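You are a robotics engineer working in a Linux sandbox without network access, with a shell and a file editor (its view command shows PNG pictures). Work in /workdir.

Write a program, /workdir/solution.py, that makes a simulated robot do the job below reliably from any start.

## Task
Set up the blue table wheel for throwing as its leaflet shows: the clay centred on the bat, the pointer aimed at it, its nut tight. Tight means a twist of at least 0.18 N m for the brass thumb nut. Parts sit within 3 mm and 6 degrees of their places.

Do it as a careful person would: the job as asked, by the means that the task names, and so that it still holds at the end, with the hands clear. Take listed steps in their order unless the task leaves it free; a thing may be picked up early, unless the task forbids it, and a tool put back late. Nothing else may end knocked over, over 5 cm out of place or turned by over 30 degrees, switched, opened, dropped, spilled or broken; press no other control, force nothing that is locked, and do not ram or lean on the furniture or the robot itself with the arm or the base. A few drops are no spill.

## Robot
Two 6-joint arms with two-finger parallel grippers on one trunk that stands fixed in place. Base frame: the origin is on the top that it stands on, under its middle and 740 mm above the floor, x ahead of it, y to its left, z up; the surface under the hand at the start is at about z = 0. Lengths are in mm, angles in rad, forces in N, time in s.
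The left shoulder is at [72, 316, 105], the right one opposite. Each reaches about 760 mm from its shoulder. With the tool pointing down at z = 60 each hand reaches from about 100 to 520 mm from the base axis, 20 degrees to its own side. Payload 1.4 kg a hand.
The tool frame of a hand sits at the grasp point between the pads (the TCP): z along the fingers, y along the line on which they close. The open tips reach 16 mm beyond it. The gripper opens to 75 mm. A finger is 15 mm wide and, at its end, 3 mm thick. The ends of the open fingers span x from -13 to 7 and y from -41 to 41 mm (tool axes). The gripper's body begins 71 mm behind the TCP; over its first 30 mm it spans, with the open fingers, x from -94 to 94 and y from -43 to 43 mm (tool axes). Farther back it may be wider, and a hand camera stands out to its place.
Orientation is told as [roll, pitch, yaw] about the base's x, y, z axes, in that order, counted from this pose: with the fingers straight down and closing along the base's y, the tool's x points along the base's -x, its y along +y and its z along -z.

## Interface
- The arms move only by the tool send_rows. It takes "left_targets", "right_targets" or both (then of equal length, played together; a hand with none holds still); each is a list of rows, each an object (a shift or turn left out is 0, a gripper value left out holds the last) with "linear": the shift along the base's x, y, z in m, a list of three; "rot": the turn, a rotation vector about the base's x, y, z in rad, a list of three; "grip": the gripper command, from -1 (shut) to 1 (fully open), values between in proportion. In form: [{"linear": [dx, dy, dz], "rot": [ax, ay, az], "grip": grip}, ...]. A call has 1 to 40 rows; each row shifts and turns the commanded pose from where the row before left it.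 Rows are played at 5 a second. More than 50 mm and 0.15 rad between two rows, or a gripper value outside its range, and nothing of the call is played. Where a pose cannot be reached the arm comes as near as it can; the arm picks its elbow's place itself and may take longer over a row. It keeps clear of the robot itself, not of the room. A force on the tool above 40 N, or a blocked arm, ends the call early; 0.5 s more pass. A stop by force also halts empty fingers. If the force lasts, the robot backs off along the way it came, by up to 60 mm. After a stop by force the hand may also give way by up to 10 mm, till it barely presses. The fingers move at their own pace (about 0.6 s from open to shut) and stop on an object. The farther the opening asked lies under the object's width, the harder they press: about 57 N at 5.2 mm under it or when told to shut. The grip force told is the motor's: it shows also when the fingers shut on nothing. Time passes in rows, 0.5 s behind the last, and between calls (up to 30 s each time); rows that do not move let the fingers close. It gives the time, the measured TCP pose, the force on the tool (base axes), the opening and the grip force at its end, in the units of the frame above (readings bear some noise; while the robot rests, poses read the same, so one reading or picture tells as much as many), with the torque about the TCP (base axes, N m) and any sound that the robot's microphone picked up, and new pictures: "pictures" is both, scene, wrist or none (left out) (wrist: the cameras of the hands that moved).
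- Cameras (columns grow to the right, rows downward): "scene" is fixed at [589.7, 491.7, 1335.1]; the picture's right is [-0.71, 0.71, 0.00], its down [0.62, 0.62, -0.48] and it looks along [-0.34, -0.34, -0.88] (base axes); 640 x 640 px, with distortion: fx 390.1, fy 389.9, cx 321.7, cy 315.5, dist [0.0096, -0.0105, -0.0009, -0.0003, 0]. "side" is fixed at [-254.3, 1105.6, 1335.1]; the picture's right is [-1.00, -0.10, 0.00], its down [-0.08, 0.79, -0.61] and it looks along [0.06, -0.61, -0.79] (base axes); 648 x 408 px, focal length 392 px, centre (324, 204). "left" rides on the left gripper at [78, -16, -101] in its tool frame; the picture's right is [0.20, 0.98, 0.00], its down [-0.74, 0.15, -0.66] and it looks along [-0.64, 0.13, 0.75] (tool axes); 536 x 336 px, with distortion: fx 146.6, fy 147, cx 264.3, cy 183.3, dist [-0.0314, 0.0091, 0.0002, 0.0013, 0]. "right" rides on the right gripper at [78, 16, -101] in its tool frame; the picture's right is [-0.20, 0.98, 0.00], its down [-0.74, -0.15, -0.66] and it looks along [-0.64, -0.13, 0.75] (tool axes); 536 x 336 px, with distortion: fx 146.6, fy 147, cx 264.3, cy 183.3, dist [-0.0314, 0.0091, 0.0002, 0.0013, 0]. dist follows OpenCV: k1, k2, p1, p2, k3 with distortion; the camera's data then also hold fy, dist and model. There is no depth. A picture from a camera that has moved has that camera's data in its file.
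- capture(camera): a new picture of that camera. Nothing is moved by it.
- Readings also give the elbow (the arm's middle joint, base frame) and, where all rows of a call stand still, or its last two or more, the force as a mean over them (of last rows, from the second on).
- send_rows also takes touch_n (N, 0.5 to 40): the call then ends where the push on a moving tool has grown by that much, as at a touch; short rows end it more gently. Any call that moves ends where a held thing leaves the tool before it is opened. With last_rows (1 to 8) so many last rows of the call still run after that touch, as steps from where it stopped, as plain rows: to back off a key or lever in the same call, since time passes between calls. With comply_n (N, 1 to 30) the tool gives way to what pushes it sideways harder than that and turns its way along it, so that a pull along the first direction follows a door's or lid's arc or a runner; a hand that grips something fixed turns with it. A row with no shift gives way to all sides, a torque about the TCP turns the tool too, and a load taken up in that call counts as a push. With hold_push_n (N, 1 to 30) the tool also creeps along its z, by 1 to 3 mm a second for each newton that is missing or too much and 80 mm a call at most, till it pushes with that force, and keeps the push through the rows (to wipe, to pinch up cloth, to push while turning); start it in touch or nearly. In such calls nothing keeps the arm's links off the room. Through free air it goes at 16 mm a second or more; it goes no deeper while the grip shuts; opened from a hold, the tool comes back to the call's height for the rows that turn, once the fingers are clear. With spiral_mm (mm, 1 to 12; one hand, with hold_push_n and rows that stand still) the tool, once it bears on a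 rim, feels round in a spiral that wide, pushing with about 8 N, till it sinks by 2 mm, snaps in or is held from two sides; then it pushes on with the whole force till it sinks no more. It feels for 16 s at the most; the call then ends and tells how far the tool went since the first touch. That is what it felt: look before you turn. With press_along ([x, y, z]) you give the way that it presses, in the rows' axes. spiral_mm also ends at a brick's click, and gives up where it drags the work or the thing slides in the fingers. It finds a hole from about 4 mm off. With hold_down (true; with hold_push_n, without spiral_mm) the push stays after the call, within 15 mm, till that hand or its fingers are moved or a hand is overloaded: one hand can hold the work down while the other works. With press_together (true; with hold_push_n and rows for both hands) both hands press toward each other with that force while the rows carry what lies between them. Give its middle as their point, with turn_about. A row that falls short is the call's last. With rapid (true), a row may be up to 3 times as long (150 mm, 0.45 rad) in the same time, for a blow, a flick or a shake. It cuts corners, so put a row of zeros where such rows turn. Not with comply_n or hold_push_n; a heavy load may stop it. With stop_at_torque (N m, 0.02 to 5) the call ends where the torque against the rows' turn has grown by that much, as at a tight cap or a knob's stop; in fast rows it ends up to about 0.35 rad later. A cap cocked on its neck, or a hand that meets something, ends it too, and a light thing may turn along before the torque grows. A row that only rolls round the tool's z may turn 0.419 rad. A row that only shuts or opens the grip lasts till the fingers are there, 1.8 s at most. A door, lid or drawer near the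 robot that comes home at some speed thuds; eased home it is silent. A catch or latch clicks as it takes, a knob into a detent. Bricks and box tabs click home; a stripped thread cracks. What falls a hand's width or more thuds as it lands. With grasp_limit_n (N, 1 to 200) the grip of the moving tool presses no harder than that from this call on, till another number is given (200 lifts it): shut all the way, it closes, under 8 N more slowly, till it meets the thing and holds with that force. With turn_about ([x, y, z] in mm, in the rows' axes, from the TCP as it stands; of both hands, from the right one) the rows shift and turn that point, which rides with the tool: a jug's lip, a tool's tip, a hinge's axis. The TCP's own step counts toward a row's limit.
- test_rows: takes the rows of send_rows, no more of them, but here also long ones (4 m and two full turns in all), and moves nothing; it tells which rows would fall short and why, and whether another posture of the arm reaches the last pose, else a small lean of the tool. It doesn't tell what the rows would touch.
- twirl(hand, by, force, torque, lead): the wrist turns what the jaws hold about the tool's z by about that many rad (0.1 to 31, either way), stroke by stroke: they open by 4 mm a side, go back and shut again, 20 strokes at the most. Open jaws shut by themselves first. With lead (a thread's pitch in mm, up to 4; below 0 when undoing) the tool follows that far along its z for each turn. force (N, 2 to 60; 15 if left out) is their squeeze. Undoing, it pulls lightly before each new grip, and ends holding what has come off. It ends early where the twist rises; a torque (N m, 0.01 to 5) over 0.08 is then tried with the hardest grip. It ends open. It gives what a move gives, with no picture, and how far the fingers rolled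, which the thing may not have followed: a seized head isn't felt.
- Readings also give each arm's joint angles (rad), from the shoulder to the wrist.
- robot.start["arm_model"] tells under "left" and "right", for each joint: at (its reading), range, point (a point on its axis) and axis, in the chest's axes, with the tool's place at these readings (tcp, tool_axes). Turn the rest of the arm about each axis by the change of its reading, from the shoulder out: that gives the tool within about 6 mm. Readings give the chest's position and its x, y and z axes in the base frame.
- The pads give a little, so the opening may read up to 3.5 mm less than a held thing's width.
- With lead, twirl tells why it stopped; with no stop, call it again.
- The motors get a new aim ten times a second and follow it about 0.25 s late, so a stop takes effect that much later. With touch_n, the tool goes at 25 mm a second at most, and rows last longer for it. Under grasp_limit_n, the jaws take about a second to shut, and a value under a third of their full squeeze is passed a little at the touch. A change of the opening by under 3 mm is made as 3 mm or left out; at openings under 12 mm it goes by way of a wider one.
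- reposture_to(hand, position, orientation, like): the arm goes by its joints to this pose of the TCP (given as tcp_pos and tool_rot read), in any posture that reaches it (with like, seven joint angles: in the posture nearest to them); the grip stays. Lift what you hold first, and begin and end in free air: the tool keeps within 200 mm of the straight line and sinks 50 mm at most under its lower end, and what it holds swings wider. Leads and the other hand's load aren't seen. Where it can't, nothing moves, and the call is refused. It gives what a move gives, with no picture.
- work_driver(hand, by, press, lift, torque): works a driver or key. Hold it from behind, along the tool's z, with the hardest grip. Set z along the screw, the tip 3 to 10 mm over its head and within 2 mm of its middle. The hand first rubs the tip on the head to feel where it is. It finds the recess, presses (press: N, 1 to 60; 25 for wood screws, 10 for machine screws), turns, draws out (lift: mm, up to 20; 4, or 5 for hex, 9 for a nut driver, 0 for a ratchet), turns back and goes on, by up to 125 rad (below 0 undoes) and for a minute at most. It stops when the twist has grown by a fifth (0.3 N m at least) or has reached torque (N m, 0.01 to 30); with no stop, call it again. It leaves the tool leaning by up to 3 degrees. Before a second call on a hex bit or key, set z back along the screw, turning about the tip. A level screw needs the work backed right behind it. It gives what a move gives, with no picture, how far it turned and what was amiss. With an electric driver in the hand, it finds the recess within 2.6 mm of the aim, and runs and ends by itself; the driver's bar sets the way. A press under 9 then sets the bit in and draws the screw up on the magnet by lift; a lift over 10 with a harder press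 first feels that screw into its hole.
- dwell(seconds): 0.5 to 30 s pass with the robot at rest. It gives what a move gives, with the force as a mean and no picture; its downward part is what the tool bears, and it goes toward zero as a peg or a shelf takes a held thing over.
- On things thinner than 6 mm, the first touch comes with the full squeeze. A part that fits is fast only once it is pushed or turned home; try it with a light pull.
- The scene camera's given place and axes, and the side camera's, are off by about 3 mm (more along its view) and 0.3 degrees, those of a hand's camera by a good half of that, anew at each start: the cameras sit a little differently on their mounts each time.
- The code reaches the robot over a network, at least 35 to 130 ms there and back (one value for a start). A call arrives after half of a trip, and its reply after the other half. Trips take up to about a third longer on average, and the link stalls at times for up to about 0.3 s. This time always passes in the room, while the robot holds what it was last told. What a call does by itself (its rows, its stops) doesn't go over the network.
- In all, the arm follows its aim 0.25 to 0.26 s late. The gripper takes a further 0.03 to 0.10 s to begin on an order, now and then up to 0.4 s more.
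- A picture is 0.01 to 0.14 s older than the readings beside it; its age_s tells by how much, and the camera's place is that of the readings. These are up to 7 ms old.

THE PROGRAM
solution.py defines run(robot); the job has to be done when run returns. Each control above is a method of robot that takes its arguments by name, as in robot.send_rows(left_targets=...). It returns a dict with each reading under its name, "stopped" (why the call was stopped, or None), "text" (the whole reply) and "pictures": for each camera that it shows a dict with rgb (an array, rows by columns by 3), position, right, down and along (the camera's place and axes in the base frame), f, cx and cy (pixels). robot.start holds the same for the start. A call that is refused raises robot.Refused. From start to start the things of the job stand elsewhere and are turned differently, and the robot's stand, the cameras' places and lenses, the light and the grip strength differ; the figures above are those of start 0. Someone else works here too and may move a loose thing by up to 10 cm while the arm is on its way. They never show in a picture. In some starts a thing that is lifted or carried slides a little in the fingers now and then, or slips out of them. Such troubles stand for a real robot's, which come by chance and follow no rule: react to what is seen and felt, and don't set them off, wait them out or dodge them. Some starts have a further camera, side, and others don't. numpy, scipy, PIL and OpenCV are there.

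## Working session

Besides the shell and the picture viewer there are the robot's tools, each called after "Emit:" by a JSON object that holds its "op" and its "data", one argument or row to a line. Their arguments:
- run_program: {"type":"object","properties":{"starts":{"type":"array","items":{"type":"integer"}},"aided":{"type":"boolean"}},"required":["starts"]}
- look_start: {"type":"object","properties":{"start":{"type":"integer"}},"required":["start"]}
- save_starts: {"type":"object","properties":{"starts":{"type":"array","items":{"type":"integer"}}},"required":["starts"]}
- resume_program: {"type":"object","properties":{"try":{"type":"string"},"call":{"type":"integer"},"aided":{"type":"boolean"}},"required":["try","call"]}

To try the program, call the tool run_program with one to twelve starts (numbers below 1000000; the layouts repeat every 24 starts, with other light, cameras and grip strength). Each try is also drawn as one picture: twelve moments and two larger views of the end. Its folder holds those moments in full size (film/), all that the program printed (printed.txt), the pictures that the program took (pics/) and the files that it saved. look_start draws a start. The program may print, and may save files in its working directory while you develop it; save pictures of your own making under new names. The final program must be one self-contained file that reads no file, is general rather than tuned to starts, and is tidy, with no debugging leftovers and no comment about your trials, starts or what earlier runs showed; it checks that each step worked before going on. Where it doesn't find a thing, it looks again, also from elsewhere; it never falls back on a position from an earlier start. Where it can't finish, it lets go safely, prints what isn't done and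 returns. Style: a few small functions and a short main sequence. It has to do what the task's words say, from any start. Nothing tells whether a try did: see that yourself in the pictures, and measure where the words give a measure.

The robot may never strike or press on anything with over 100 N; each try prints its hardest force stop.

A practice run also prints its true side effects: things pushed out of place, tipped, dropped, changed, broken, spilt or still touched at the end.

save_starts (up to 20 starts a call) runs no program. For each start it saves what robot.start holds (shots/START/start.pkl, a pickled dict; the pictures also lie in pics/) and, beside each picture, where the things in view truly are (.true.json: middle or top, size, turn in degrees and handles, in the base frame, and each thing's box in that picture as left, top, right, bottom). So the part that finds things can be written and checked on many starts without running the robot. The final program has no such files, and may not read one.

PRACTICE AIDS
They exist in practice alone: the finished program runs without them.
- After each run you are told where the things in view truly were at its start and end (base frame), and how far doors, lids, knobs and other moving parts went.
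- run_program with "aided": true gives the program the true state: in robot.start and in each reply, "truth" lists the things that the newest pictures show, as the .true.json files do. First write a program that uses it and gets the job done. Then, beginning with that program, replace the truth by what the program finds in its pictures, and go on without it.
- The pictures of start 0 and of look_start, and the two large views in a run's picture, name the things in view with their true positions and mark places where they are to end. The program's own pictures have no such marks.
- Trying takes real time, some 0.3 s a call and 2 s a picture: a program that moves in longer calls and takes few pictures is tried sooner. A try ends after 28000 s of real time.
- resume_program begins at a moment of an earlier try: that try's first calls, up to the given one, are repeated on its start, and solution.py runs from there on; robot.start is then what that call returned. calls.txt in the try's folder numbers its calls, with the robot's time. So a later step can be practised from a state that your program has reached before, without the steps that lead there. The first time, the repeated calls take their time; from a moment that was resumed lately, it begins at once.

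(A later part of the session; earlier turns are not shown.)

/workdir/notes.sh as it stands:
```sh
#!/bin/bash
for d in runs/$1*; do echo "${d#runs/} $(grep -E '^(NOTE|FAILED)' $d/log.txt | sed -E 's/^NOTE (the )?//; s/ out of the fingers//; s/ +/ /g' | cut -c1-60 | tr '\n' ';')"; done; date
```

Emit:
{"op": "run_program", "data": {
  "starts": [232,233,234,235,236,237,238,239,240,241,242,243]
}}

```text
start 232: the program ran to its end; ended at 1145 s after 610 calls; force stops 0; side effects: none; picture: runs/056_start232/film.png
truly, at the start (base frame, mm): splash pan half middle [293.0, 341.0, 20.0], turned 4.0 degrees; splash pan half middle [379.0, 493.0, 20.0], turned 0.0 degrees; aluminium head middle [317.0, -95.0, 10.0], turned -88.0 degrees; small red bat middle [494.0, -111.0, 33.0], turned -94.0 degrees; stiff clay ball middle [196.0, -193.0, 22.0], turned -92.0 degrees; bat pin middle [355.0, -286.0, 29.0], turned -88.0 degrees; bat pin middle [400.0, -284.0, 29.0], turned -88.0 degrees; gauge post middle [450.0, -283.0, 72.0], turned -88.0 degrees; gauge pointer middle [555.0, 246.0, 8.0], turned -93.0 degrees; brass thumb nut middle [635.0, -212.0, 7.0], turned -91.0 degrees; pin rack middle [405.0, -284.0, 15.0], turned -88.0 degrees; blue bar die middle [416.0, -370.0, 5.0], turned -90.0 degrees; red strap die middle [338.0, -370.0, 5.0], turned -90.0 degrees; white piston middle [495.0, -370.0, 19.0], turned -90.0 degrees; banded barrel middle [360.0, -460.0, 37.0], turned -90.0 degrees; table wheel middle [380.0, 130.0, 56.0], turned -90.0 degrees
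truly, at the end (base frame, mm): splash pan half middle [319.0, 129.0, 86.0], turned 91.0 degrees; splash pan half middle [441.0, 131.0, 86.0], turned -90.0 degrees; aluminium head middle [380.0, 130.0, 104.0], turned -90.0 degrees; small red bat middle [380.0, 132.0, 119.0], turned -90.0 degrees; stiff clay ball middle [376.0, 133.0, 145.0], turned -25.0 degrees; bat pin middle [381.0, 189.0, 113.0], turned -60.0 degrees; bat pin middle [380.0, 73.0, 113.0], turned -76.0 degrees; gauge post middle [481.0, 29.0, 134.0], turned -43.0 degrees; gauge pointer middle [449.0, 61.0, 183.0], turned -45.0 degrees; brass thumb nut middle [480.0, 30.0, 198.0], turned -56.0 degrees; banded barrel middle [360.0, -460.0, 37.0], turned -90.0 degrees; red strap die middle [338.0, -370.0, 5.0], turned -90.0 degrees; die ring middle [265.0, -460.0, 7.0], turned -90.0 degrees; yellow coil die middle [260.0, -370.0, 5.0], turned -90.0 degrees; blue bar die middle [416.0, -370.0, 5.0], turned -90.0 degrees; clay slug middle [475.0, -455.0, 24.0], turned -90.0 degrees

start 233: the program ran to its end; ended at 1126 s after 672 calls; force stops 0; side effects: none; picture: runs/056_start233/film.png
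truly, at the start (base frame, mm): splash pan half middle [374.0, 356.0, 20.0], turned 2.0 degrees; splash pan half middle [380.0, 499.0, 20.0], turned 0.0 degrees; aluminium head middle [314.0, -98.0, 10.0], turned -98.0 degrees; small red bat middle [498.0, -102.0, 33.0], turned -90.0 degrees; stiff clay ball middle [296.0, -267.0, 22.0], turned -81.0 degrees; bat pin middle [375.0, -252.0, 29.0], turned -93.0 degrees; bat pin middle [420.0, -255.0, 29.0], turned -93.0 degrees; gauge post middle [469.0, -258.0, 72.0], turned -93.0 degrees; gauge pointer middle [561.0, 326.0, 8.0], turned -97.0 degrees; brass thumb nut middle [535.0, -214.0, 7.0], turned -120.0 degrees; pin rack middle [424.0, -255.0, 15.0], turned -93.0 degrees; blue bar die middle [416.0, -370.0, 5.0], turned -90.0 degrees; red strap die middle [338.0, -370.0, 5.0], turned -90.0 degrees; white piston middle [495.0, -370.0, 19.0], turned -90.0 degrees; table wheel middle [380.0, 130.0, 56.0], turned -90.0 degrees; banded barrel middle [360.0, -460.0, 37.0], turned -90.0 degrees
truly, at the end (base frame, mm): splash pan half middle [319.0, 129.0, 86.0], turned 90.0 degrees; splash pan half middle [442.0, 131.0, 86.0], turned -90.0 degrees; aluminium head middle [380.0, 130.0, 104.0], turned -91.0 degrees; small red bat middle [381.0, 130.0, 119.0], turned -90.0 degrees; stiff clay ball middle [382.0, 130.0, 145.0], turned -78.0 degrees; bat pin middle [380.0, 72.0, 113.0], turned -76.0 degrees; gauge post middle [481.0, 29.0, 134.0], turned -45.0 degrees; gauge pointer middle [449.0, 62.0, 182.0], turned -46.0 degrees; brass thumb nut middle [480.0, 31.0, 198.0], turned -95.0 degrees; banded barrel middle [360.0, -460.0, 37.0], turned -90.0 degrees; red strap die middle [338.0, -370.0, 5.0], turned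 -90.0 degrees; die ring middle [265.0, -460.0, 7.0], turned -90.0 degrees; yellow coil die middle [260.0, -370.0, 5.0], turned -90.0 degrees; blue bar die middle [416.0, -370.0, 5.0], turned -90.0 degrees; clay slug middle [475.0, -455.0, 24.0], turned -90.0 degrees; white piston middle [495.0, -370.0, 19.0], turned -90.0 degrees

start 234: the program ran to its end; ended at 1201 s after 615 calls; force stops 0; side effects: none; picture: runs/056_start234/film.png
truly, at the start (base frame, mm): splash pan half middle [321.0, 343.0, 20.0], turned -2.0 degrees; splash pan half middle [357.0, 495.0, 20.0], turned -3.0 degrees; aluminium head middle [313.0, -101.0, 10.0], turned -98.0 degrees; small red bat middle [498.0, -102.0, 33.0], turned -90.0 degrees; stiff clay ball middle [152.0, -203.0, 22.0], turned -108.0 degrees; bat pin middle [363.0, -268.0, 29.0], turned -96.0 degrees; bat pin middle [407.0, -272.0, 29.0], turned -96.0 degrees; gauge post middle [457.0, -277.0, 72.0], turned -96.0 degrees; gauge pointer middle [552.0, 283.0, 8.0], turned -103.0 degrees; brass thumb nut middle [650.0, -221.0, 7.0], turned -111.0 degrees; pin rack middle [412.0, -273.0, 15.0], turned -96.0 degrees; blue bar die middle [416.0, -370.0, 5.0], turned -90.0 degrees; red strap die middle [338.0, -370.0, 5.0], turned -90.0 degrees; white piston middle [495.0, -370.0, 19.0], turned -90.0 degrees; table wheel middle [380.0, 130.0, 56.0], turned -90.0 degrees; banded barrel middle [360.0, -460.0, 37.0], turned -90.0 degrees
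truly, at the end (base frame, mm): splash pan half middle [319.0, 129.0, 86.0], turned 90.0 degrees; splash pan half middle [441.0, 129.0, 86.0], turned -90.0 degrees; aluminium head middle [380.0, 130.0, 104.0], turned -91.0 degrees; small red bat middle [380.0, 132.0, 119.0], turned -91.0 degrees; stiff clay ball middle [380.0, 132.0, 145.0], turned -77.0 degrees; bat pin middle [379.0, 73.0, 113.0], turned -62.0 degrees; gauge post middle [482.0, 28.0, 134.0], turned -48.0 degrees; gauge pointer middle [450.0, 60.0, 183.0], turned -44.0 degrees; brass thumb nut middle [482.0, 28.0, 198.0], turned -95.0 degrees; banded barrel middle [360.0, -460.0, 37.0], turned -90.0 degrees; red strap die middle [338.0, -370.0, 5.0], turned -90.0 degrees; die ring middle [265.0, -460.0, 7.0], turned -90.0 degrees; yellow coil die middle [260.0, -370.0, 5.0], turned -90.0 degrees; blue bar die middle [416.0, -370.0, 5.0], turned -90.0 degrees; clay slug middle [475.0, -455.0, 24.0], turned -90.0 degrees; pin rack middle [412.0, -272.0, 15.0], turned -96.0 degrees

start 235: the program ran to its end; ended at 87 s after 30 calls; force stops 0; side effects: none; picture: runs/056_start235/film.png
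truly, at the start (base frame, mm): splash pan half middle [390.0, 349.0, 20.0], turned 1.0 degrees; splash pan half middle [385.0, 495.0, 20.0], turned 0.0 degrees; aluminium head middle [303.0, -110.0, 10.0], turned -80.0 degrees; small red bat middle [498.0, -102.0, 33.0], turned -90.0 degrees; stiff clay ball middle [174.0, -243.0, 22.0], turned -99.0 degrees; bat pin middle [368.0, -266.0, 29.0], turned -107.0 degrees; bat pin middle [411.0, -279.0, 29.0], turned -107.0 degrees; gauge post middle [459.0, -293.0, 72.0], turned -107.0 degrees; gauge pointer middle [546.0, 410.0, 8.0], turned -86.0 degrees; brass thumb nut middle [635.0, -146.0, 7.0], turned -80.0 degrees; pin rack middle [416.0, -280.0, 15.0], turned -107.0 degrees; blue bar die middle [416.0, -370.0, 5.0], turned -90.0 degrees; red strap die middle [338.0, -370.0, 5.0], turned -90.0 degrees; white piston middle [495.0, -370.0, 19.0], turned -90.0 degrees; table wheel middle [380.0, 130.0, 56.0], turned -90.0 degrees; banded barrel middle [360.0, -460.0, 37.0], turned -90.0 degrees
truly, at the end (base frame, mm): splash pan half middle [390.0, 349.0, 20.0], turned 1.0 degrees; splash pan half middle [385.0, 495.0, 20.0], turned 0.0 degrees; aluminium head middle [303.0, -110.0, 10.0], turned -80.0 degrees; small red bat middle [498.0, -102.0, 33.0], turned -90.0 degrees; stiff clay ball middle [174.0, -243.0, 22.0], turned -99.0 degrees; bat pin middle [368.0, -266.0, 29.0], turned -107.0 degrees; bat pin middle [411.0, -279.0, 29.0], turned -107.0 degrees; gauge post middle [459.0, -293.0, 72.0], turned -107.0 degrees; gauge pointer middle [546.0, 410.0, 8.0], turned -86.0 degrees; brass thumb nut middle [635.0, -146.0, 7.0], turned -80.0 degrees; banded barrel middle [360.0, -460.0, 37.0], turned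 -90.0 degrees; red strap die middle [338.0, -370.0, 5.0], turned -90.0 degrees; die ring middle [265.0, -460.0, 7.0], turned -90.0 degrees; yellow coil die middle [260.0, -370.0, 5.0], turned -90.0 degrees; blue bar die middle [416.0, -370.0, 5.0], turned -90.0 degrees; clay slug middle [475.0, -455.0, 24.0], turned -90.0 degrees
Stopped: not found: ball. Not done: all of it.

start 236: the program ran to its end; ended at 1604 s after 936 calls; force stops 0; side effects: none; picture: runs/056_start236/film.png
truly, at the start (base frame, mm): splash pan half middle [344.0, 340.0, 20.0], turned -1.0 degrees; splash pan half middle [341.0, 493.0, 20.0], turned -2.0 degrees; aluminium head middle [307.0, -99.0, 10.0], turned -78.0 degrees; small red bat middle [498.0, -102.0, 33.0], turned -90.0 degrees; stiff clay ball middle [248.0, -247.0, 22.0], turned -76.0 degrees; bat pin middle [360.0, -263.0, 29.0], turned -88.0 degrees; bat pin middle [405.0, -262.0, 29.0], turned -88.0 degrees; gauge post middle [455.0, -260.0, 72.0], turned -88.0 degrees; gauge pointer middle [551.0, 281.0, 8.0], turned -99.0 degrees; brass thumb nut middle [517.0, -264.0, 7.0], turned -66.0 degrees; pin rack middle [410.0, -262.0, 15.0], turned -88.0 degrees; blue bar die middle [416.0, -370.0, 5.0], turned -90.0 degrees; red strap die middle [338.0, -370.0, 5.0], turned -90.0 degrees; white piston middle [495.0, -370.0, 19.0], turned -90.0 degrees; table wheel middle [380.0, 130.0, 56.0], turned -90.0 degrees; banded barrel middle [360.0, -460.0, 37.0], turned -90.0 degrees
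truly, at the end (base frame, mm): splash pan half middle [318.0, 129.0, 86.0], turned 90.0 degrees; splash pan half middle [440.0, 131.0, 86.0], turned -90.0 degrees; aluminium head middle [380.0, 130.0, 104.0], turned -91.0 degrees; small red bat middle [380.0, 131.0, 119.0], turned -91.0 degrees; stiff clay ball middle [380.0, 130.0, 145.0], turned -71.0 degrees; bat pin middle [379.0, 73.0, 113.0], turned -62.0 degrees; gauge post middle [481.0, 29.0, 134.0], turned -43.0 degrees; gauge pointer middle [449.0, 61.0, 183.0], turned -45.0 degrees; brass thumb nut middle [480.0, 30.0, 198.0], turned -135.0 degrees; banded barrel middle [360.0, -460.0, 37.0], turned -90.0 degrees; red strap die middle [338.0, -370.0, 5.0], turned -90.0 degrees; die ring middle [265.0, -460.0, 7.0], turned -90.0 degrees; yellow coil die middle [260.0, -370.0, 5.0], turned -90.0 degrees; blue bar die middle [416.0, -370.0, 5.0], turned -90.0 degrees; clay slug middle [475.0, -455.0, 24.0], turned -90.0 degrees; white piston middle [495.0, -370.0, 19.0], turned -90.0 degrees

start 237: the program ran to its end; ended at 937 s after 548 calls; force stops 0; side effects: none; picture: runs/056_start237/film.png
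truly, at the start (base frame, mm): splash pan half middle [334.0, 350.0, 20.0], turned 6.0 degrees; splash pan half middle [380.0, 499.0, 20.0], turned 0.0 degrees; aluminium head middle [299.0, -113.0, 10.0], turned -87.0 degrees; small red bat middle [498.0, -102.0, 33.0], turned -90.0 degrees; stiff clay ball middle [246.0, -285.0, 22.0], turned -117.0 degrees; bat pin middle [359.0, -266.0, 29.0], turned -90.0 degrees; bat pin middle [404.0, -266.0, 29.0], turned -90.0 degrees; gauge post middle [454.0, -266.0, 72.0], turned -90.0 degrees; gauge pointer middle [531.0, 359.0, 8.0], turned -73.0 degrees; brass thumb nut middle [553.0, -280.0, 7.0], turned -60.0 degrees; pin rack middle [409.0, -266.0, 15.0], turned -90.0 degrees; blue bar die middle [416.0, -370.0, 5.0], turned -90.0 degrees; red strap die middle [338.0, -370.0, 5.0], turned -90.0 degrees; white piston middle [495.0, -370.0, 19.0], turned -90.0 degrees; banded barrel middle [360.0, -460.0, 37.0], turned -90.0 degrees; table wheel middle [380.0, 130.0, 56.0], turned -90.0 degrees
truly, at the end (base frame, mm): splash pan half middle [319.0, 130.0, 86.0], turned 91.0 degrees; splash pan half middle [441.0, 130.0, 86.0], turned -89.0 degrees; aluminium head middle [380.0, 130.0, 104.0], turned -90.0 degrees; small red bat middle [380.0, 132.0, 119.0], turned -90.0 degrees; stiff clay ball middle [380.0, 132.0, 145.0], turned -140.0 degrees; bat pin middle [380.0, 73.0, 113.0], turned -75.0 degrees; gauge post middle [481.0, 30.0, 134.0], turned -45.0 degrees; gauge pointer middle [449.0, 62.0, 182.0], turned -46.0 degrees; brass thumb nut middle [479.0, 31.0, 198.0], turned -28.0 degrees; banded barrel middle [360.0, -460.0, 37.0], turned -90.0 degrees; red strap die middle [338.0, -370.0, 5.0], turned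 -90.0 degrees; die ring middle [265.0, -460.0, 7.0], turned -90.0 degrees; yellow coil die middle [260.0, -370.0, 5.0], turned -90.0 degrees; blue bar die middle [416.0, -370.0, 5.0], turned -90.0 degrees; clay slug middle [475.0, -455.0, 24.0], turned -90.0 degrees; pin rack middle [408.0, -266.0, 15.0], turned -90.0 degrees

start 238: the program ran to its end; ended at 1141 s after 661 calls; force stops 0; side effects: none; picture: runs/056_start238/film.png
truly, at the start (base frame, mm): splash pan half middle [369.0, 340.0, 20.0], turned 3.0 degrees; splash pan half middle [382.0, 503.0, 20.0], turned 0.0 degrees; aluminium head middle [219.0, -108.0, 10.0], turned -78.0 degrees; small red bat middle [492.0, -116.0, 33.0], turned -92.0 degrees; stiff clay ball middle [239.0, -264.0, 22.0], turned -95.0 degrees; bat pin middle [348.0, -247.0, 29.0], turned -100.0 degrees; bat pin middle [392.0, -255.0, 29.0], turned -100.0 degrees; gauge post middle [442.0, -264.0, 72.0], turned -100.0 degrees; gauge pointer middle [535.0, 356.0, 8.0], turned -99.0 degrees; brass thumb nut middle [563.0, -265.0, 7.0], turned -93.0 degrees; pin rack middle [397.0, -256.0, 15.0], turned -100.0 degrees; blue bar die middle [416.0, -370.0, 5.0], turned -90.0 degrees; red strap die middle [338.0, -370.0, 5.0], turned -90.0 degrees; white piston middle [495.0, -370.0, 19.0], turned -90.0 degrees; table wheel middle [380.0, 130.0, 56.0], turned -90.0 degrees; banded barrel middle [360.0, -460.0, 37.0], turned -90.0 degrees
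truly, at the end (base frame, mm): splash pan half middle [319.0, 129.0, 86.0], turned 90.0 degrees; splash pan half middle [441.0, 130.0, 86.0], turned -90.0 degrees; aluminium head middle [380.0, 130.0, 104.0], turned -90.0 degrees; small red bat middle [379.0, 132.0, 119.0], turned -90.0 degrees; stiff clay ball middle [381.0, 132.0, 145.0], turned -123.0 degrees; bat pin middle [380.0, 73.0, 113.0], turned -76.0 degrees; gauge post middle [482.0, 29.0, 134.0], turned -45.0 degrees; gauge pointer middle [451.0, 60.0, 183.0], turned -46.0 degrees; brass thumb nut middle [482.0, 29.0, 198.0], turned -124.0 degrees; banded barrel middle [360.0, -460.0, 37.0], turned -90.0 degrees; red strap die middle [338.0, -370.0, 5.0], turned -90.0 degrees; die ring middle [265.0, -460.0, 7.0], turned -90.0 degrees; yellow coil die middle [260.0, -370.0, 5.0], turned -90.0 degrees; blue bar die middle [416.0, -370.0, 5.0], turned -90.0 degrees; clay slug middle [475.0, -455.0, 24.0], turned -90.0 degrees; white piston middle [495.0, -370.0, 19.0], turned -90.0 degrees

start 239: the program ran to its end; ended at 1336 s after 641 calls; force stops 0; side effects: none; picture: runs/056_start239/film.png
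truly, at the start (base frame, mm): splash pan half middle [383.0, 352.0, 20.0], turned -2.0 degrees; splash pan half middle [369.0, 505.0, 20.0], turned 1.0 degrees; aluminium head middle [320.0, -93.0, 10.0], turned -84.0 degrees; small red bat middle [498.0, -102.0, 33.0], turned -90.0 degrees; stiff clay ball middle [132.0, -174.0, 22.0], turned -70.0 degrees; bat pin middle [337.0, -265.0, 29.0], turned -94.0 degrees; bat pin middle [382.0, -268.0, 29.0], turned -94.0 degrees; gauge post middle [431.0, -272.0, 72.0], turned -94.0 degrees; gauge pointer middle [556.0, 395.0, 8.0], turned -91.0 degrees; brass thumb nut middle [498.0, -221.0, 7.0], turned -95.0 degrees; pin rack middle [387.0, -268.0, 15.0], turned -94.0 degrees; blue bar die middle [416.0, -370.0, 5.0], turned -90.0 degrees; red strap die middle [338.0, -370.0, 5.0], turned -90.0 degrees; white piston middle [495.0, -370.0, 19.0], turned -90.0 degrees; banded barrel middle [360.0, -460.0, 37.0], turned -90.0 degrees; table wheel middle [380.0, 130.0, 56.0], turned -90.0 degrees
truly, at the end (base frame, mm): splash pan half middle [319.0, 129.0, 86.0], turned 90.0 degrees; splash pan half middle [442.0, 130.0, 86.0], turned -90.0 degrees; aluminium head middle [380.0, 130.0, 104.0], turned -90.0 degrees; small red bat middle [380.0, 131.0, 119.0], turned -90.0 degrees; stiff clay ball middle [379.0, 130.0, 145.0], turned 37.0 degrees; bat pin middle [380.0, 73.0, 113.0], turned -78.0 degrees; gauge post middle [481.0, 29.0, 134.0], turned -45.0 degrees; gauge pointer middle [449.0, 61.0, 183.0], turned -45.0 degrees; brass thumb nut middle [480.0, 30.0, 198.0], turned -64.0 degrees; banded barrel middle [360.0, -460.0, 37.0], turned -90.0 degrees; red strap die middle [338.0, -370.0, 5.0], turned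 -90.0 degrees; die ring middle [265.0, -460.0, 7.0], turned -90.0 degrees; yellow coil die middle [260.0, -370.0, 5.0], turned -90.0 degrees; blue bar die middle [416.0, -370.0, 5.0], turned -90.0 degrees; clay slug middle [475.0, -455.0, 24.0], turned -90.0 degrees; pin rack middle [387.0, -268.0, 15.0], turned -95.0 degrees

start 240: the program ran to its end; ended at 1383 s after 710 calls; force stops 0; side effects: none; picture: runs/056_start240/film.png
truly, at the start (base frame, mm): splash pan half middle [353.0, 448.0, 20.0], turned 0.0 degrees; splash pan half middle [371.0, 597.0, 20.0], turned -5.0 degrees; aluminium head middle [253.0, -2.0, 10.0], turned -90.0 degrees; small red bat middle [487.0, 1.0, 33.0], turned -95.0 degrees; stiff clay ball middle [177.0, -139.0, 22.0], turned -86.0 degrees; bat pin middle [353.0, -144.0, 29.0], turned -92.0 degrees; bat pin middle [398.0, -146.0, 29.0], turned -92.0 degrees; gauge post middle [448.0, -148.0, 72.0], turned -92.0 degrees; gauge pointer middle [557.0, 488.0, 8.0], turned -95.0 degrees; brass thumb nut middle [407.0, -208.0, 7.0], turned -108.0 degrees; banded barrel middle [360.0, -360.0, 37.0], turned -90.0 degrees; blue bar die middle [416.0, -270.0, 5.0], turned -90.0 degrees; red strap die middle [338.0, -270.0, 5.0], turned -90.0 degrees; clay slug middle [475.0, -355.0, 24.0], turned -90.0 degrees; white piston middle [495.0, -270.0, 19.0], turned -90.0 degrees; pin rack middle [403.0, -146.0, 15.0], turned -92.0 degrees
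truly, at the end (base frame, mm): splash pan half middle [319.0, 229.0, 86.0], turned 91.0 degrees; splash pan half middle [442.0, 230.0, 86.0], turned -90.0 degrees; aluminium head middle [380.0, 230.0, 104.0], turned -90.0 degrees; small red bat middle [381.0, 229.0, 119.0], turned -90.0 degrees; stiff clay ball middle [380.0, 229.0, 145.0], turned 20.0 degrees; bat pin middle [381.0, 171.0, 113.0], turned -90.0 degrees; gauge post middle [481.0, 129.0, 134.0], turned -45.0 degrees; gauge pointer middle [450.0, 162.0, 182.0], turned -46.0 degrees; brass thumb nut middle [480.0, 130.0, 198.0], turned 48.0 degrees; banded barrel middle [360.0, -360.0, 37.0], turned -90.0 degrees; die ring middle [265.0, -360.0, 7.0], turned -90.0 degrees; clay slug middle [475.0, -355.0, 24.0], turned -90.0 degrees; red strap die middle [338.0, -270.0, 5.0], turned -90.0 degrees; yellow coil die middle [260.0, -270.0, 5.0], turned -90.0 degrees; table wheel middle [380.0, 230.0, 56.0], turned -90.0 degrees; blue bar die middle [416.0, -270.0, 5.0], turned -90.0 degrees

start 241: the program ran to its end; ended at 1180 s after 642 calls; force stops 0; side effects: none; picture: runs/056_start241/film.png
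truly, at the start (base frame, mm): splash pan half middle [375.0, 437.0, 20.0], turned -1.0 degrees; splash pan half middle [373.0, 587.0, 20.0], turned -4.0 degrees; aluminium head middle [315.0, -14.0, 10.0], turned -92.0 degrees; small red bat middle [491.0, -3.0, 33.0], turned -92.0 degrees; stiff clay ball middle [221.0, -149.0, 22.0], turned -119.0 degrees; bat pin middle [362.0, -183.0, 29.0], turned -75.0 degrees; bat pin middle [405.0, -171.0, 29.0], turned -75.0 degrees; gauge post middle [453.0, -158.0, 72.0], turned -75.0 degrees; gauge pointer middle [538.0, 434.0, 8.0], turned -89.0 degrees; brass thumb nut middle [630.0, -73.0, 7.0], turned -105.0 degrees; table wheel middle [380.0, 230.0, 56.0], turned -90.0 degrees; banded barrel middle [360.0, -360.0, 37.0], turned -90.0 degrees; blue bar die middle [416.0, -270.0, 5.0], turned -90.0 degrees; red strap die middle [338.0, -270.0, 5.0], turned -90.0 degrees; clay slug middle [475.0, -355.0, 24.0], turned -90.0 degrees; white piston middle [495.0, -270.0, 19.0], turned -90.0 degrees
truly, at the end (base frame, mm): splash pan half middle [318.0, 229.0, 86.0], turned 90.0 degrees; splash pan half middle [441.0, 230.0, 86.0], turned -90.0 degrees; aluminium head middle [380.0, 230.0, 104.0], turned -89.0 degrees; small red bat middle [381.0, 229.0, 119.0], turned -90.0 degrees; stiff clay ball middle [380.0, 230.0, 145.0], turned -28.0 degrees; bat pin middle [381.0, 172.0, 113.0], turned -59.0 degrees; gauge post middle [482.0, 129.0, 134.0], turned -44.0 degrees; gauge pointer middle [450.0, 160.0, 183.0], turned -44.0 degrees; brass thumb nut middle [481.0, 129.0, 198.0], turned 165.0 degrees; banded barrel middle [360.0, -360.0, 37.0], turned -90.0 degrees; die ring middle [265.0, -360.0, 7.0], turned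 -90.0 degrees; clay slug middle [475.0, -355.0, 24.0], turned -90.0 degrees; red strap die middle [338.0, -270.0, 5.0], turned -90.0 degrees; table wheel middle [380.0, 230.0, 56.0], turned -90.0 degrees; yellow coil die middle [260.0, -270.0, 5.0], turned -90.0 degrees; blue bar die middle [416.0, -270.0, 5.0], turned -90.0 degrees

start 242: the program ran to its end; ended at 1187 s after 631 calls; force stops 0; side effects: none; picture: runs/056_start242/film.png
truly, at the start (base frame, mm): splash pan half middle [326.0, 354.0, 20.0], turned -1.0 degrees; splash pan half middle [376.0, 508.0, 20.0], turned 0.0 degrees; aluminium head middle [251.0, -102.0, 10.0], turned -82.0 degrees; small red bat middle [496.0, -98.0, 33.0], turned -89.0 degrees; stiff clay ball middle [274.0, -276.0, 22.0], turned -61.0 degrees; bat pin middle [363.0, -255.0, 29.0], turned -83.0 degrees; bat pin middle [408.0, -249.0, 29.0], turned -83.0 degrees; gauge post middle [458.0, -243.0, 72.0], turned -83.0 degrees; gauge pointer middle [493.0, 351.0, 8.0], turned -90.0 degrees; brass thumb nut middle [552.0, -217.0, 7.0], turned -70.0 degrees; pin rack middle [413.0, -249.0, 15.0], turned -83.0 degrees; blue bar die middle [416.0, -370.0, 5.0], turned -90.0 degrees; red strap die middle [338.0, -370.0, 5.0], turned -90.0 degrees; white piston middle [495.0, -370.0, 19.0], turned -90.0 degrees; banded barrel middle [360.0, -460.0, 37.0], turned -90.0 degrees; table wheel middle [380.0, 130.0, 56.0], turned -90.0 degrees
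truly, at the end (base frame, mm): splash pan half middle [319.0, 129.0, 86.0], turned 90.0 degrees; splash pan half middle [441.0, 131.0, 86.0], turned -89.0 degrees; aluminium head middle [380.0, 130.0, 104.0], turned -90.0 degrees; small red bat middle [378.0, 130.0, 119.0], turned -90.0 degrees; stiff clay ball middle [379.0, 129.0, 145.0], turned -54.0 degrees; bat pin middle [379.0, 72.0, 113.0], turned -77.0 degrees; gauge post middle [481.0, 29.0, 134.0], turned -44.0 degrees; gauge pointer middle [448.0, 60.0, 183.0], turned -44.0 degrees; brass thumb nut middle [480.0, 30.0, 198.0], turned -42.0 degrees; banded barrel middle [360.0, -460.0, 37.0], turned -90.0 degrees; red strap die middle [338.0, -370.0, 5.0], turned -90.0 degrees; die ring middle [265.0, -460.0, 7.0], turned -90.0 degrees; yellow coil die middle [260.0, -370.0, 5.0], turned -90.0 degrees; blue bar die middle [416.0, -370.0, 5.0], turned -90.0 degrees; clay slug middle [475.0, -455.0, 24.0], turned -90.0 degrees; white piston middle [495.0, -370.0, 19.0], turned -90.0 degrees

start 243: the program ran to its end; ended at 1093 s after 609 calls; force stops 0; side effects: none; picture: runs/056_start243/film.png
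truly, at the start (base frame, mm): splash pan half middle [333.0, 362.0, 20.0], turned 0.0 degrees; splash pan half middle [380.0, 499.0, 20.0], turned 0.0 degrees; aluminium head middle [285.0, -93.0, 10.0], turned -84.0 degrees; small red bat middle [498.0, -102.0, 33.0], turned -90.0 degrees; stiff clay ball middle [193.0, -249.0, 22.0], turned -77.0 degrees; bat pin middle [351.0, -238.0, 29.0], turned -82.0 degrees; bat pin middle [396.0, -232.0, 29.0], turned -82.0 degrees; gauge post middle [445.0, -225.0, 72.0], turned -82.0 degrees; gauge pointer middle [545.0, 324.0, 8.0], turned -90.0 degrees; brass thumb nut middle [587.0, -234.0, 7.0], turned -84.0 degrees; pin rack middle [401.0, -231.0, 15.0], turned -82.0 degrees; blue bar die middle [416.0, -370.0, 5.0], turned -90.0 degrees; red strap die middle [338.0, -370.0, 5.0], turned -90.0 degrees; white piston middle [495.0, -370.0, 19.0], turned -90.0 degrees; table wheel middle [380.0, 130.0, 56.0], turned -90.0 degrees; banded barrel middle [360.0, -460.0, 37.0], turned -90.0 degrees
truly, at the end (base frame, mm): splash pan half middle [319.0, 129.0, 86.0], turned 90.0 degrees; splash pan half middle [441.0, 131.0, 86.0], turned -90.0 degrees; aluminium head middle [380.0, 130.0, 104.0], turned -89.0 degrees; small red bat middle [380.0, 131.0, 119.0], turned -89.0 degrees; stiff clay ball middle [380.0, 130.0, 145.0], turned 34.0 degrees; bat pin middle [380.0, 72.0, 113.0], turned -62.0 degrees; gauge post middle [482.0, 28.0, 134.0], turned -45.0 degrees; gauge pointer middle [450.0, 59.0, 183.0], turned -45.0 degrees; brass thumb nut middle [481.0, 28.0, 198.0], turned -100.0 degrees; banded barrel middle [360.0, -460.0, 37.0], turned -90.0 degrees; red strap die middle [338.0, -370.0, 5.0], turned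 -90.0 degrees; die ring middle [265.0, -460.0, 7.0], turned -90.0 degrees; yellow coil die middle [260.0, -370.0, 5.0], turned -90.0 degrees; blue bar die middle [416.0, -370.0, 5.0], turned -90.0 degrees; clay slug middle [475.0, -455.0, 24.0], turned -90.0 degrees; white piston middle [495.0, -370.0, 19.0], turned -90.0 degrees
```

```bash
cd /workdir; ./notes.sh 056; grep -E "cand|look" runs/056_start235/log.txt | cut -c1-150 | tail -32; for s in 232 233 236 237 239 242; do echo == $s; grep AIM runs/056_start$s/log.txt; done
```

```text
056_start232 ball is not where it was;
056_start233 
056_start234 ball may have rolled;
056_start235 FAILED not found: ball;
056_start236 off its seat [ 2.53 1.24 -0.52 -0.75 -0.26 0.51] -0.6;nut slipped;nut does not go into its place;
056_start237 
056_start238 pan is not where it was;off its seat [ 0.97 -1.04 -0.12 -0.66 -0.18 0.15] -0.2;
056_start239 no clear way for the left arm;no clear way for the left arm;
056_start240 ball slipped;nut is not where it was;
056_start241 nut slipped;
056_start242 pan is not where it was;
056_start243 off its seat [ 1.21 1.04 -0.56 1.36 0.81 1.42] -0.5;
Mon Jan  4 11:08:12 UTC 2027
      cand wheel [344. 125.   0.   0.   0. -10.] 0.72 0.85 5
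      cand head [ 299. -112.    0.    0.    0.   10.] 0.63 0.87 3
      cand head [ 299. -112.    0.    0.    0.  170.] 0.6 0.87 3
      cand head [ 299. -112.    0.    0.    0.   30.] 0.59 0.87 3
      cand head [ 299. -112.    0.    0.    0.  100.] 0.57 0.61 3
      cand pan [401. 290.   0.   0.   0.   0.] 0.79 0.85 4
      cand pan [392. 440.   0.   0.   0.   0.] 0.73 0.84 3
      cand pan [392. 452.   0.   0.   0.  30.] 0.67 0.84 3
      cand pan [380. 290.   0.   0.   0.   0.] 0.64 0.85 4
      cand pan [392. 437.   0.   0.   0.   0.] 0.74 0.84 3
      cand pan [395. 452.   0.   0.   0.  30.] 0.66 0.84 3
      cand pan [371. 431.   0.   0.   0.   0.] 0.64 0.84 3
      cand pan [392. 458.   0.   0.   0. -15.] 0.63 0.74 3
      cand bat [ 497. -103.   28.    0.    0.    0.] 0.73 0.64 4
      cand bat [ 497. -103.   28.    0.    0.  170.] 0.7 0.65 4
      cand bat [ 497. -103.   28.    0.    0.   90.] 0.67 0.52 4
      cand bat [ 497. -106.   28.    0.    0.   70.] 0.66 0.5 4
      cand rack [ 413. -280.    0.    0.    0.  160.] 0.49 0.58 2
      cand rack [ 413. -280.    0.    0.    0.  -20.] 0.49 0.8 2
      cand rack [ 392. -271.    0.    0.    0.  160.] 0.47 0.57 2
      cand rack [ 392. -271.    0.    0.    0.  -20.] 0.47 0.79 2
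      cand pointer [554. 368.   0.   0.   0. 100.] 0.62 0.88 3
      cand pointer [545. 428.   0.  -0.  -0. -90.] 0.51 0.63 3
      cand pointer [509.   8.   0.   0.   0. 180.] 0.47 0.36 2
      cand pointer [557. 347.   0.   0.   0. 100.] 0.47 0.88 3
      cand nut [ 638. -145.    0.    0.    0.    0.] 0.64 0.62 5
   look17 r [-0.9  1.1  0.4  0.  -0.2 -0.4] whee:0.74([-0.7 -1.3 -0. ]0.2) bat:0.75([-1.3 -1.7  0.1]0.2) rest:0.37 rack:0.72([-1.7 -1.6 -0.1]0.2) pin:
   look19 r [ 0.3 -0.6 -0.3 -0.1 -0.  -0.2] whee:0.67 head:0.99 pan:0.68 bat:0.68 rack:0.77 pin:0.68 post:0.75([0.2 0.1 0. ]1.2) nut:0.71
   look21 r [ 0.5  0.5  0.9 -0.1 -0.2  0. ] bat:0.83 rack:0.69 pin:0.42 pin:0.76 post:0.65
   look23 l [ 0.6  0.4 -0.  -0.  -0.2  0.2] whee:0.87 head:0.94 pan:0.80 pan:0.72 bat:0.79 rest:0.72 poin:0.81
   look25 l [ 0.3 -0.8 -0.5  0.1  0.1 -0.2] pan:0.78 pan:0.82 poin:0.84
   look27 l [-0.7  0.1  0.3 -0.   0.1 -0.2] pan:0.84 pan:0.86 poin:0.88
== 232
   AIM 0.62 [-0.29 -0.36  0.89  0.03 -0.37 -9.22]
   AIM 0.74 [-1.38 -1.4   0.04  0.59 -0.75  0.57]
   AIM 0.68 [-1.02 -1.7   0.    0.72 -0.48  2.05]
   AIM 0.69 [-1.14 -2.31  0.69  0.01 -0.85  3.92]
   AIM 0.7 [-2.41  1.08 -0.02 -0.48 -1.3  -2.25]
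   AIM 0.77 [-1.46 -0.04  0.38 -0.2  -0.9  -2.18]
   AIM 0.77 [-1.26  0.37  0.01 -0.07 -0.75 -0.73]
== 233
   AIM 0.75 [-0.75 -0.16  1.06 -0.19 -0.71 -8.92]
   AIM 0.73 [-1.56 -0.53  1.16  0.01 -1.34  0.74]
   AIM 0.74 [-1.35 -0.26  0.71  0.13 -1.21  3.18]
   AIM 0.71 [-1.29 -0.36  0.77  0.16 -0.88  5.85]
   AIM 0.8 [-1.66  0.54  1.47 -0.71 -1.11 -4.75]
   AIM 0.79 [-1.91  0.93  0.01 -0.4  -1.12 -1.54]
   AIM 0.74 [-1.33  0.72  0.01 -0.43 -0.72 -1.68]
== 236
   AIM 0.73 [-0.    0.37  1.14 -0.41 -0.11 -9.74]
   AIM 0.65 [-1.07 -1.1  -0.    0.52 -0.52 -1.04]
   AIM 0.67 [-0.78 -1.5   0.01  0.64 -0.39  1.51]
   AIM 0.64 [-1.37 -1.56  0.73  0.31 -0.89  4.29]
   AIM 0.55 [-0.97  0.11 -0.    0.01 -0.48 -3.08]
   AIM 0.8 [-0.71  0.45  0.03 -0.19 -0.43 -0.34]
== 237
   AIM 0.73 [-1.18 -0.35  1.36 -0.56 -0.92 -5.05]
   AIM 0.69 [-1.87  0.05  1.79 -0.03 -0.65 -4.83]
   AIM 0.77 [-1.51  0.71  0.02 -0.44 -0.85 -1.49]
== 239
   AIM 0.68 [-0.07 -1.03  0.05  0.37 -0.02 -4.48]
   AIM 0.75 [-0.66 -0.78  1.09 -0.14 -0.22 -5.  ]
   AIM 0.78 [-0.84  0.4   0.01 -0.25 -0.47 -0.66]
== 242
   AIM 0.65 [ 0.09 -0.55  0.02  0.3   0.02 -1.98]
   AIM 0.77 [-0.36 -0.45  0.05  0.09 -0.25 -3.26]
   AIM 0.79 [-0.82 -0.81  0.02  0.35 -0.47  0.68]
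```

```bash
cd /workdir && awk '/STEP clay/{p=1} p' runs/056_start232/log.txt | grep -E "STEP|NOTE|BALL|ball|SEAT|FREE" | sed -E 's/ (whee|head|pan|rest|rack|pin|poin|nut|post):[0-9.]+(![0-9]+)?(\([^)]*\))?//g' | cut -c1-150 | head -90
```

```text
STEP clay
PLAN ball right 0.79 False [  -0.    -5.6   27.8 -104.1  104.1   37.9]
   look185 r [-0.  -0.2  0.6 -0.1 -0.2  0.2] BALL:0.43 bat:0.97
NOTE the ball is not where it was
   HUNT ball 3 [ 196. -194.    0.] 50 -> 0.63 [ 195.2 -191.3    0.4    0.    -0.  -154.8] 67s
   HUNT ball 5 [ 195. -191.    0.] 10 -> 0.59 [ 195.2 -192.2   -0.2   -0.     0.   -24.3] 46s
   FOUND ball [ 195.2 -192.2   -0.2   -0.     0.   -24.3]
PLAN ball right 0.79 False [ -5.6   0.   27.8   0.  140.    0. ]
   look203 r [-0.4  0.2 -0.1  0.1  0.2  0. ] BALL:0.58([ 0.1  0.1 -0.1]1.2)
   look205 r [ 0.1 -0.2  0.1  0.   0.  -0. ] BALL:0.57([ 0.1  0.  -0. ]1.2)
   look208 r [ 0.1  0.1  0.  -0.  -0.   0.1] BALL:0.63 bat:0.86
   look211 r [ 0.1 -0.6 -0.4 -0.  -0.  -0.1] BALL:0.58([-0.  0.  0.]1.3)
   look215 r [ 0.4  0.4  0.   0.  -0.1  0.1] BALL*:0.47([-0.6 -0.3 -0.9]0.4)
   look218 l [-0.7  1.3 -0.2 -0.1  0.1  0.2] WHEE:0.82 bat:0.79 ball:0.89
   look219 r [-0.7  0.8  0.5  0.  -0.1  0.1] BALL*:0.76 BAT:0.61
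   look220 l [-0.1  0.1 -0.  -0.  -0.   0. ] BAT:0.82 BALL:0.89
   look224 r [ 0.2 -0.2 -1.1 -0.1  0.1 -0. ] BALL*:0.71 BAT:0.61
   look225 l [ 0.1  0.2  0.   0.  -0.   0. ] BAT:0.80 BALL:0.78
   look230 r [ 0.4 -0.4  0.1 -0.  -0.  -0.1] BALL*:0.74 BAT:0.70
   look231 l [-0.   0.1  0.  -0.  -0.   0. ] BAT:0.80 BALL:0.65
   look233 r [ 0.7 -0.4  0.2  0.  -0.  -0. ] BALL*:0.63([ 0.4  0.  -0.6]2.1) BAT:0.71
   look234 l [-0.  0.  0. -0. -0.  0.] BAT:0.79 BALL:0.83
   look235 r [ 0. -0.  0. -0.  0.  0.] BALL*:0.63([ 0.3  0.  -0.3]1.2) BAT:0.71
   look236 l [-0.  0.  0. -0. -0.  0.] BAT:0.80 BALL:0.79
   look238 r [ 0.3 -0.3 -0.4 -0.1  0.  -0. ] BALL*:0.59 BAT:0.73
   look239 l [-0.  0.  0. -0. -0.  0.] BAT:0.78 BALL:0.75
   look242 r [-0.2  0.1 -0.1  0.   0.   0. ] BALL*:0.69 BAT:0.72
   look243 l [-0.  0.  0. -0. -0.  0.] BAT:0.78 BALL:0.57
   look245 r [-0.1  0.1  0.5  0.   0.   0. ] BALL*:0.59([ 0.3 -0.  -0.4]1.6) BAT:0.75
   look246 l [ 0.  0.  0. -0. -0.  0.] BAT:0.82 BALL:0.75
   SEAT [-0.83  0.25  1.17 -0.55  0.91 -0.25]
   look249 r [-0.1 -0.4  0.3 -0.   0.  -0. ] BALL:0.68([-0.3  1.2  0.1]0.9) BAT:0.81
   look250 l [ 0. -0.  0.  0. -0.  0.] BAT:0.80 BALL:0.86
   FREE [-0.32  1.17  0.06 -0.57 -0.72 -0.11]
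STEP post
   look270 l [ 0.3  0.4  0.8  0.  -0.1  0.1] WHEE:0.64 bat:0.87 ball:0.52
   look271 r [ 0.5 -1.2  0.5 -0.  -0.  -0.2] POST*:0.75([0.7 0.1 0.8]0.3) WHEE:0.61 bat:0.71 ball:0.58
   look272 l [-0.  0.  0.  0.  0.  0.] WHEE:0.66 POST:0.65 bat:0.85 ball:0.53
   look275 r [-0.9  0.1 -0.8 -0.1  0.2 -0. ] POST*:0.76 WHEE:0.62 bat:0.79 ball:0.53
   look276 l [-0.  0.  0.  0. -0. -0.] WHEE:0.74 POST:0.67 bat:0.85 ball:0.56
   look279 r [-0.3  0.6  0.2  0.  -0.   0. ] POST*:0.76 WHEE:0.64 bat:0.74 ball:0.52
   look280 l [-0.  0.  0.  0. -0.  0.] WHEE:0.74 POST:0.65 bat:0.88 ball:0.54
   look282 r [-0.4 -0.1  0.5 -0.   0.   0. ] POST*:0.82 WHEE:0.66 bat:0.74 ball:0.61
   look283 l [-0.2 -0.2 -0.  -0.   0.  -0. ] WHEE:0.68 POST:0.63 bat:0.88 ball:0.52
   look285 r [-0.  -0.2 -0.4 -0.   0.  -0. ] POST*:0.80 WHEE:0.65 bat:0.72 ball:0.59
   look286 l [-0. -0. -0. -0.  0. -0.] WHEE:0.75 POST:0.62 bat:0.86 ball:0.54
   look287 r [-0.   0.1  0.  -0.  -0.  -0. ] POST*:0.77 WHEE:0.68 bat:0.72 ball:0.57
   look288 l [-0. -0. -0. -0. -0. -0.] WHEE:0.73 POST:0.63 bat:0.87 ball:0.50
   look291 r [-0.4  0.5  0.1  0.   0.  -0. ] POST*:0.64 WHEE:0.67 bat:0.77 ball:0.60
   look292 l [-0. -0. -0. -0. -0. -0.] WHEE:0.68 POST:0.57 bat:0.86 ball:0.49
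   look296 r [-0.2 -0.  -0.5 -0.1  0.   0. ] POST*:0.76 WHEE:0.67 bat:0.76 ball:0.65
   look297 l [-0. -0.  0. -0. -0. -0.] WHEE:0.75 POST:0.59 bat:0.88 ball:0.47
   look299 r [-0.3 -0.1  0.2 -0.   0.  -0. ] POST*:0.68 WHEE:0.59!5 bat:0.76 ball:0.76
   look300 l [-0. -0.  0. -0. -0.  0.] WHEE:0.75 POST:0.48 bat:0.85 ball:0.50
   SEAT [ 0.12 -1.92 -0.11  0.15 -0.43  0.01]
   look303 r [-0.6  0.1 -0.4 -0.1  0.1  0.1] POST:0.79([ 0.3 -0.5  0. ]1.2) WHEE:0.63!5 bat:0.79 ball:0.69
   look304 l [-0. -0. -0. -0.  0. -0.] WHEE:0.76 POST:0.65([-0.  0.  0.]1.2) bat:0.85 ball:0.52
   FREE [ 0.31 -0.46  0.08  0.76  0.21 -0.07]
STEP pointer
   look324 r [ 0.1 -1.2 -0.9 -0.1 -0.  -0.1] WHEE:0.00 bat:0.92 ball:0.52
   look326 r [-0.1 -0.2 -0.1  0.   0.1 -0. ] POST:0.57 POIN:0.88 bat:0.92 ball:0.53
   look329 r [-0.1 -0.1 -0.1  0.   0.  -0. ] POST:0.57 POIN:0.89 bat:0.93 ball:0.55
   look333 r [-0.  -0.  -0.1  0.   0.  -0. ] POST:0.57 POIN:0.86 bat:0.92 ball:0.52
   look336 r [-0.1 -0.1  0.   0.  -0.  -0. ] POST:0.63 POIN:0.87 bat:0.93 ball:0.57
   look339 l [ 0.4  0.2  0.8 -0.1 -0.1  0.1] POIN*:0.72 POST:0.72 bat:0.81 ball:0.49
   look340 r [-0.1 -0.1 -0.1  0.   0.  -0. ] POST:0.64([-0.2  0.2 -0. ]1.6) POIN:0.84 bat:0.93 ball:0.55
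   SEAT [ 0.55 -0.6   0.34 -1.   -2.43  0.22]
   look344 r [-0.  -0.1 -0.1  0.   0.  -0. ] POST:0.63 POIN:0.86([ 0.  -1.3 -0.2]1.4) bat:0.92 ball:0.53
   FREE [ 0.48 -0.85  0.28 -1.82 -5.21 -2.67]
STEP nut
   look366 l [ 0.1 -0.3 -0.5 -0.1  0.2  0.1] WHEE:0.00 ball:0.62
   look367 r [ 0.9 -0.5 -0.1 -0.  -0.1 -0.1] NUT*:0.85 POST:0.89 bat:0.88 ball:0.51
   look368 l [ 0. -0. -0. -0.  0. -0.] POST:0.93 NUT:0.67 ball:0.58
   look371 r [-0.3 -0.1  0.   0.   0.1  0. ] NUT*:0.81 POST:0.88 bat:0.89 ball:0.52
   look372 l [ 0. -0. -0.  0. -0. -0.] POST:0.93 NUT:0.68 ball:0.44
   look374 r [-0.1  0.1 -0.1 -0.   0.   0.1] NUT*:0.86 POST:0.83 bat:0.85 ball:0.50
   look375 l [ 0.1 -0.  -0.  -0.   0.   0. ] POST:0.91 NUT:0.85 ball:0.50
   look377 r [-0.1  0.1  0.3  0.  -0.   0. ] NUT*:0.72 POST:0.79([ 0.2 -0.3 -0. ]1.4) bat:0.89 ball:0.49
   look378 l [ 0.1 -0.1  0.   0.  -0.  -0. ] POST:0.93 NUT:0.82 ball:0.64
   SEAT [ 0.01 -0.07  0.37  0.46 -0.26  0.4 ]
   look381 r [-0.  -0.1  0.3 -0.  -0.   0. ] NUT:0.68 POST:0.84 bat:0.76 ball:0.27
   look382 l [ 0.1 -0.1 -0.   0.   0.  -0. ] POST:0.92 NUT:0.84 ball:0.69
   FREE [-0.02 -0.15  0.13 -0.05  0.2   0.04]
STEP tightening the nut
   look385 l [-0.4 -1.3  0.4  0.1 -0.2 -0.1] NUT:0.75 POST:0.85 bat:0.86 ball:0.37
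   look391 l [-0.7 -1.2  0.5 -0.1 -0.1 -0.1] NUT:0.73 POST:0.79 bat:0.89 ball:0.30
   look400 l [-0.3 -0.5  0.5 -0.1 -0.1  0. ] NUT:0.66 POST:0.75!5([-0.   0.   0.1]4.5) bat:0.91 ball:0.21
   look406 l [-0.8 -1.2  0.8 -0.1 -0.1 -0.1] NUT:0.81 POST:0.77 bat:0.91 ball:0.26
   look412 l [-0.5 -1.1  0.2 -0.  -0.  -0.2] NUT:0.71 POST:0.67 bat:0.90 ball:0.28
   look418 l [-0.3 -0.4  0.6 -0.  -0.1 -0. ] NUT:0.69 POST:0.78 bat:0.90 ball:0.29
```

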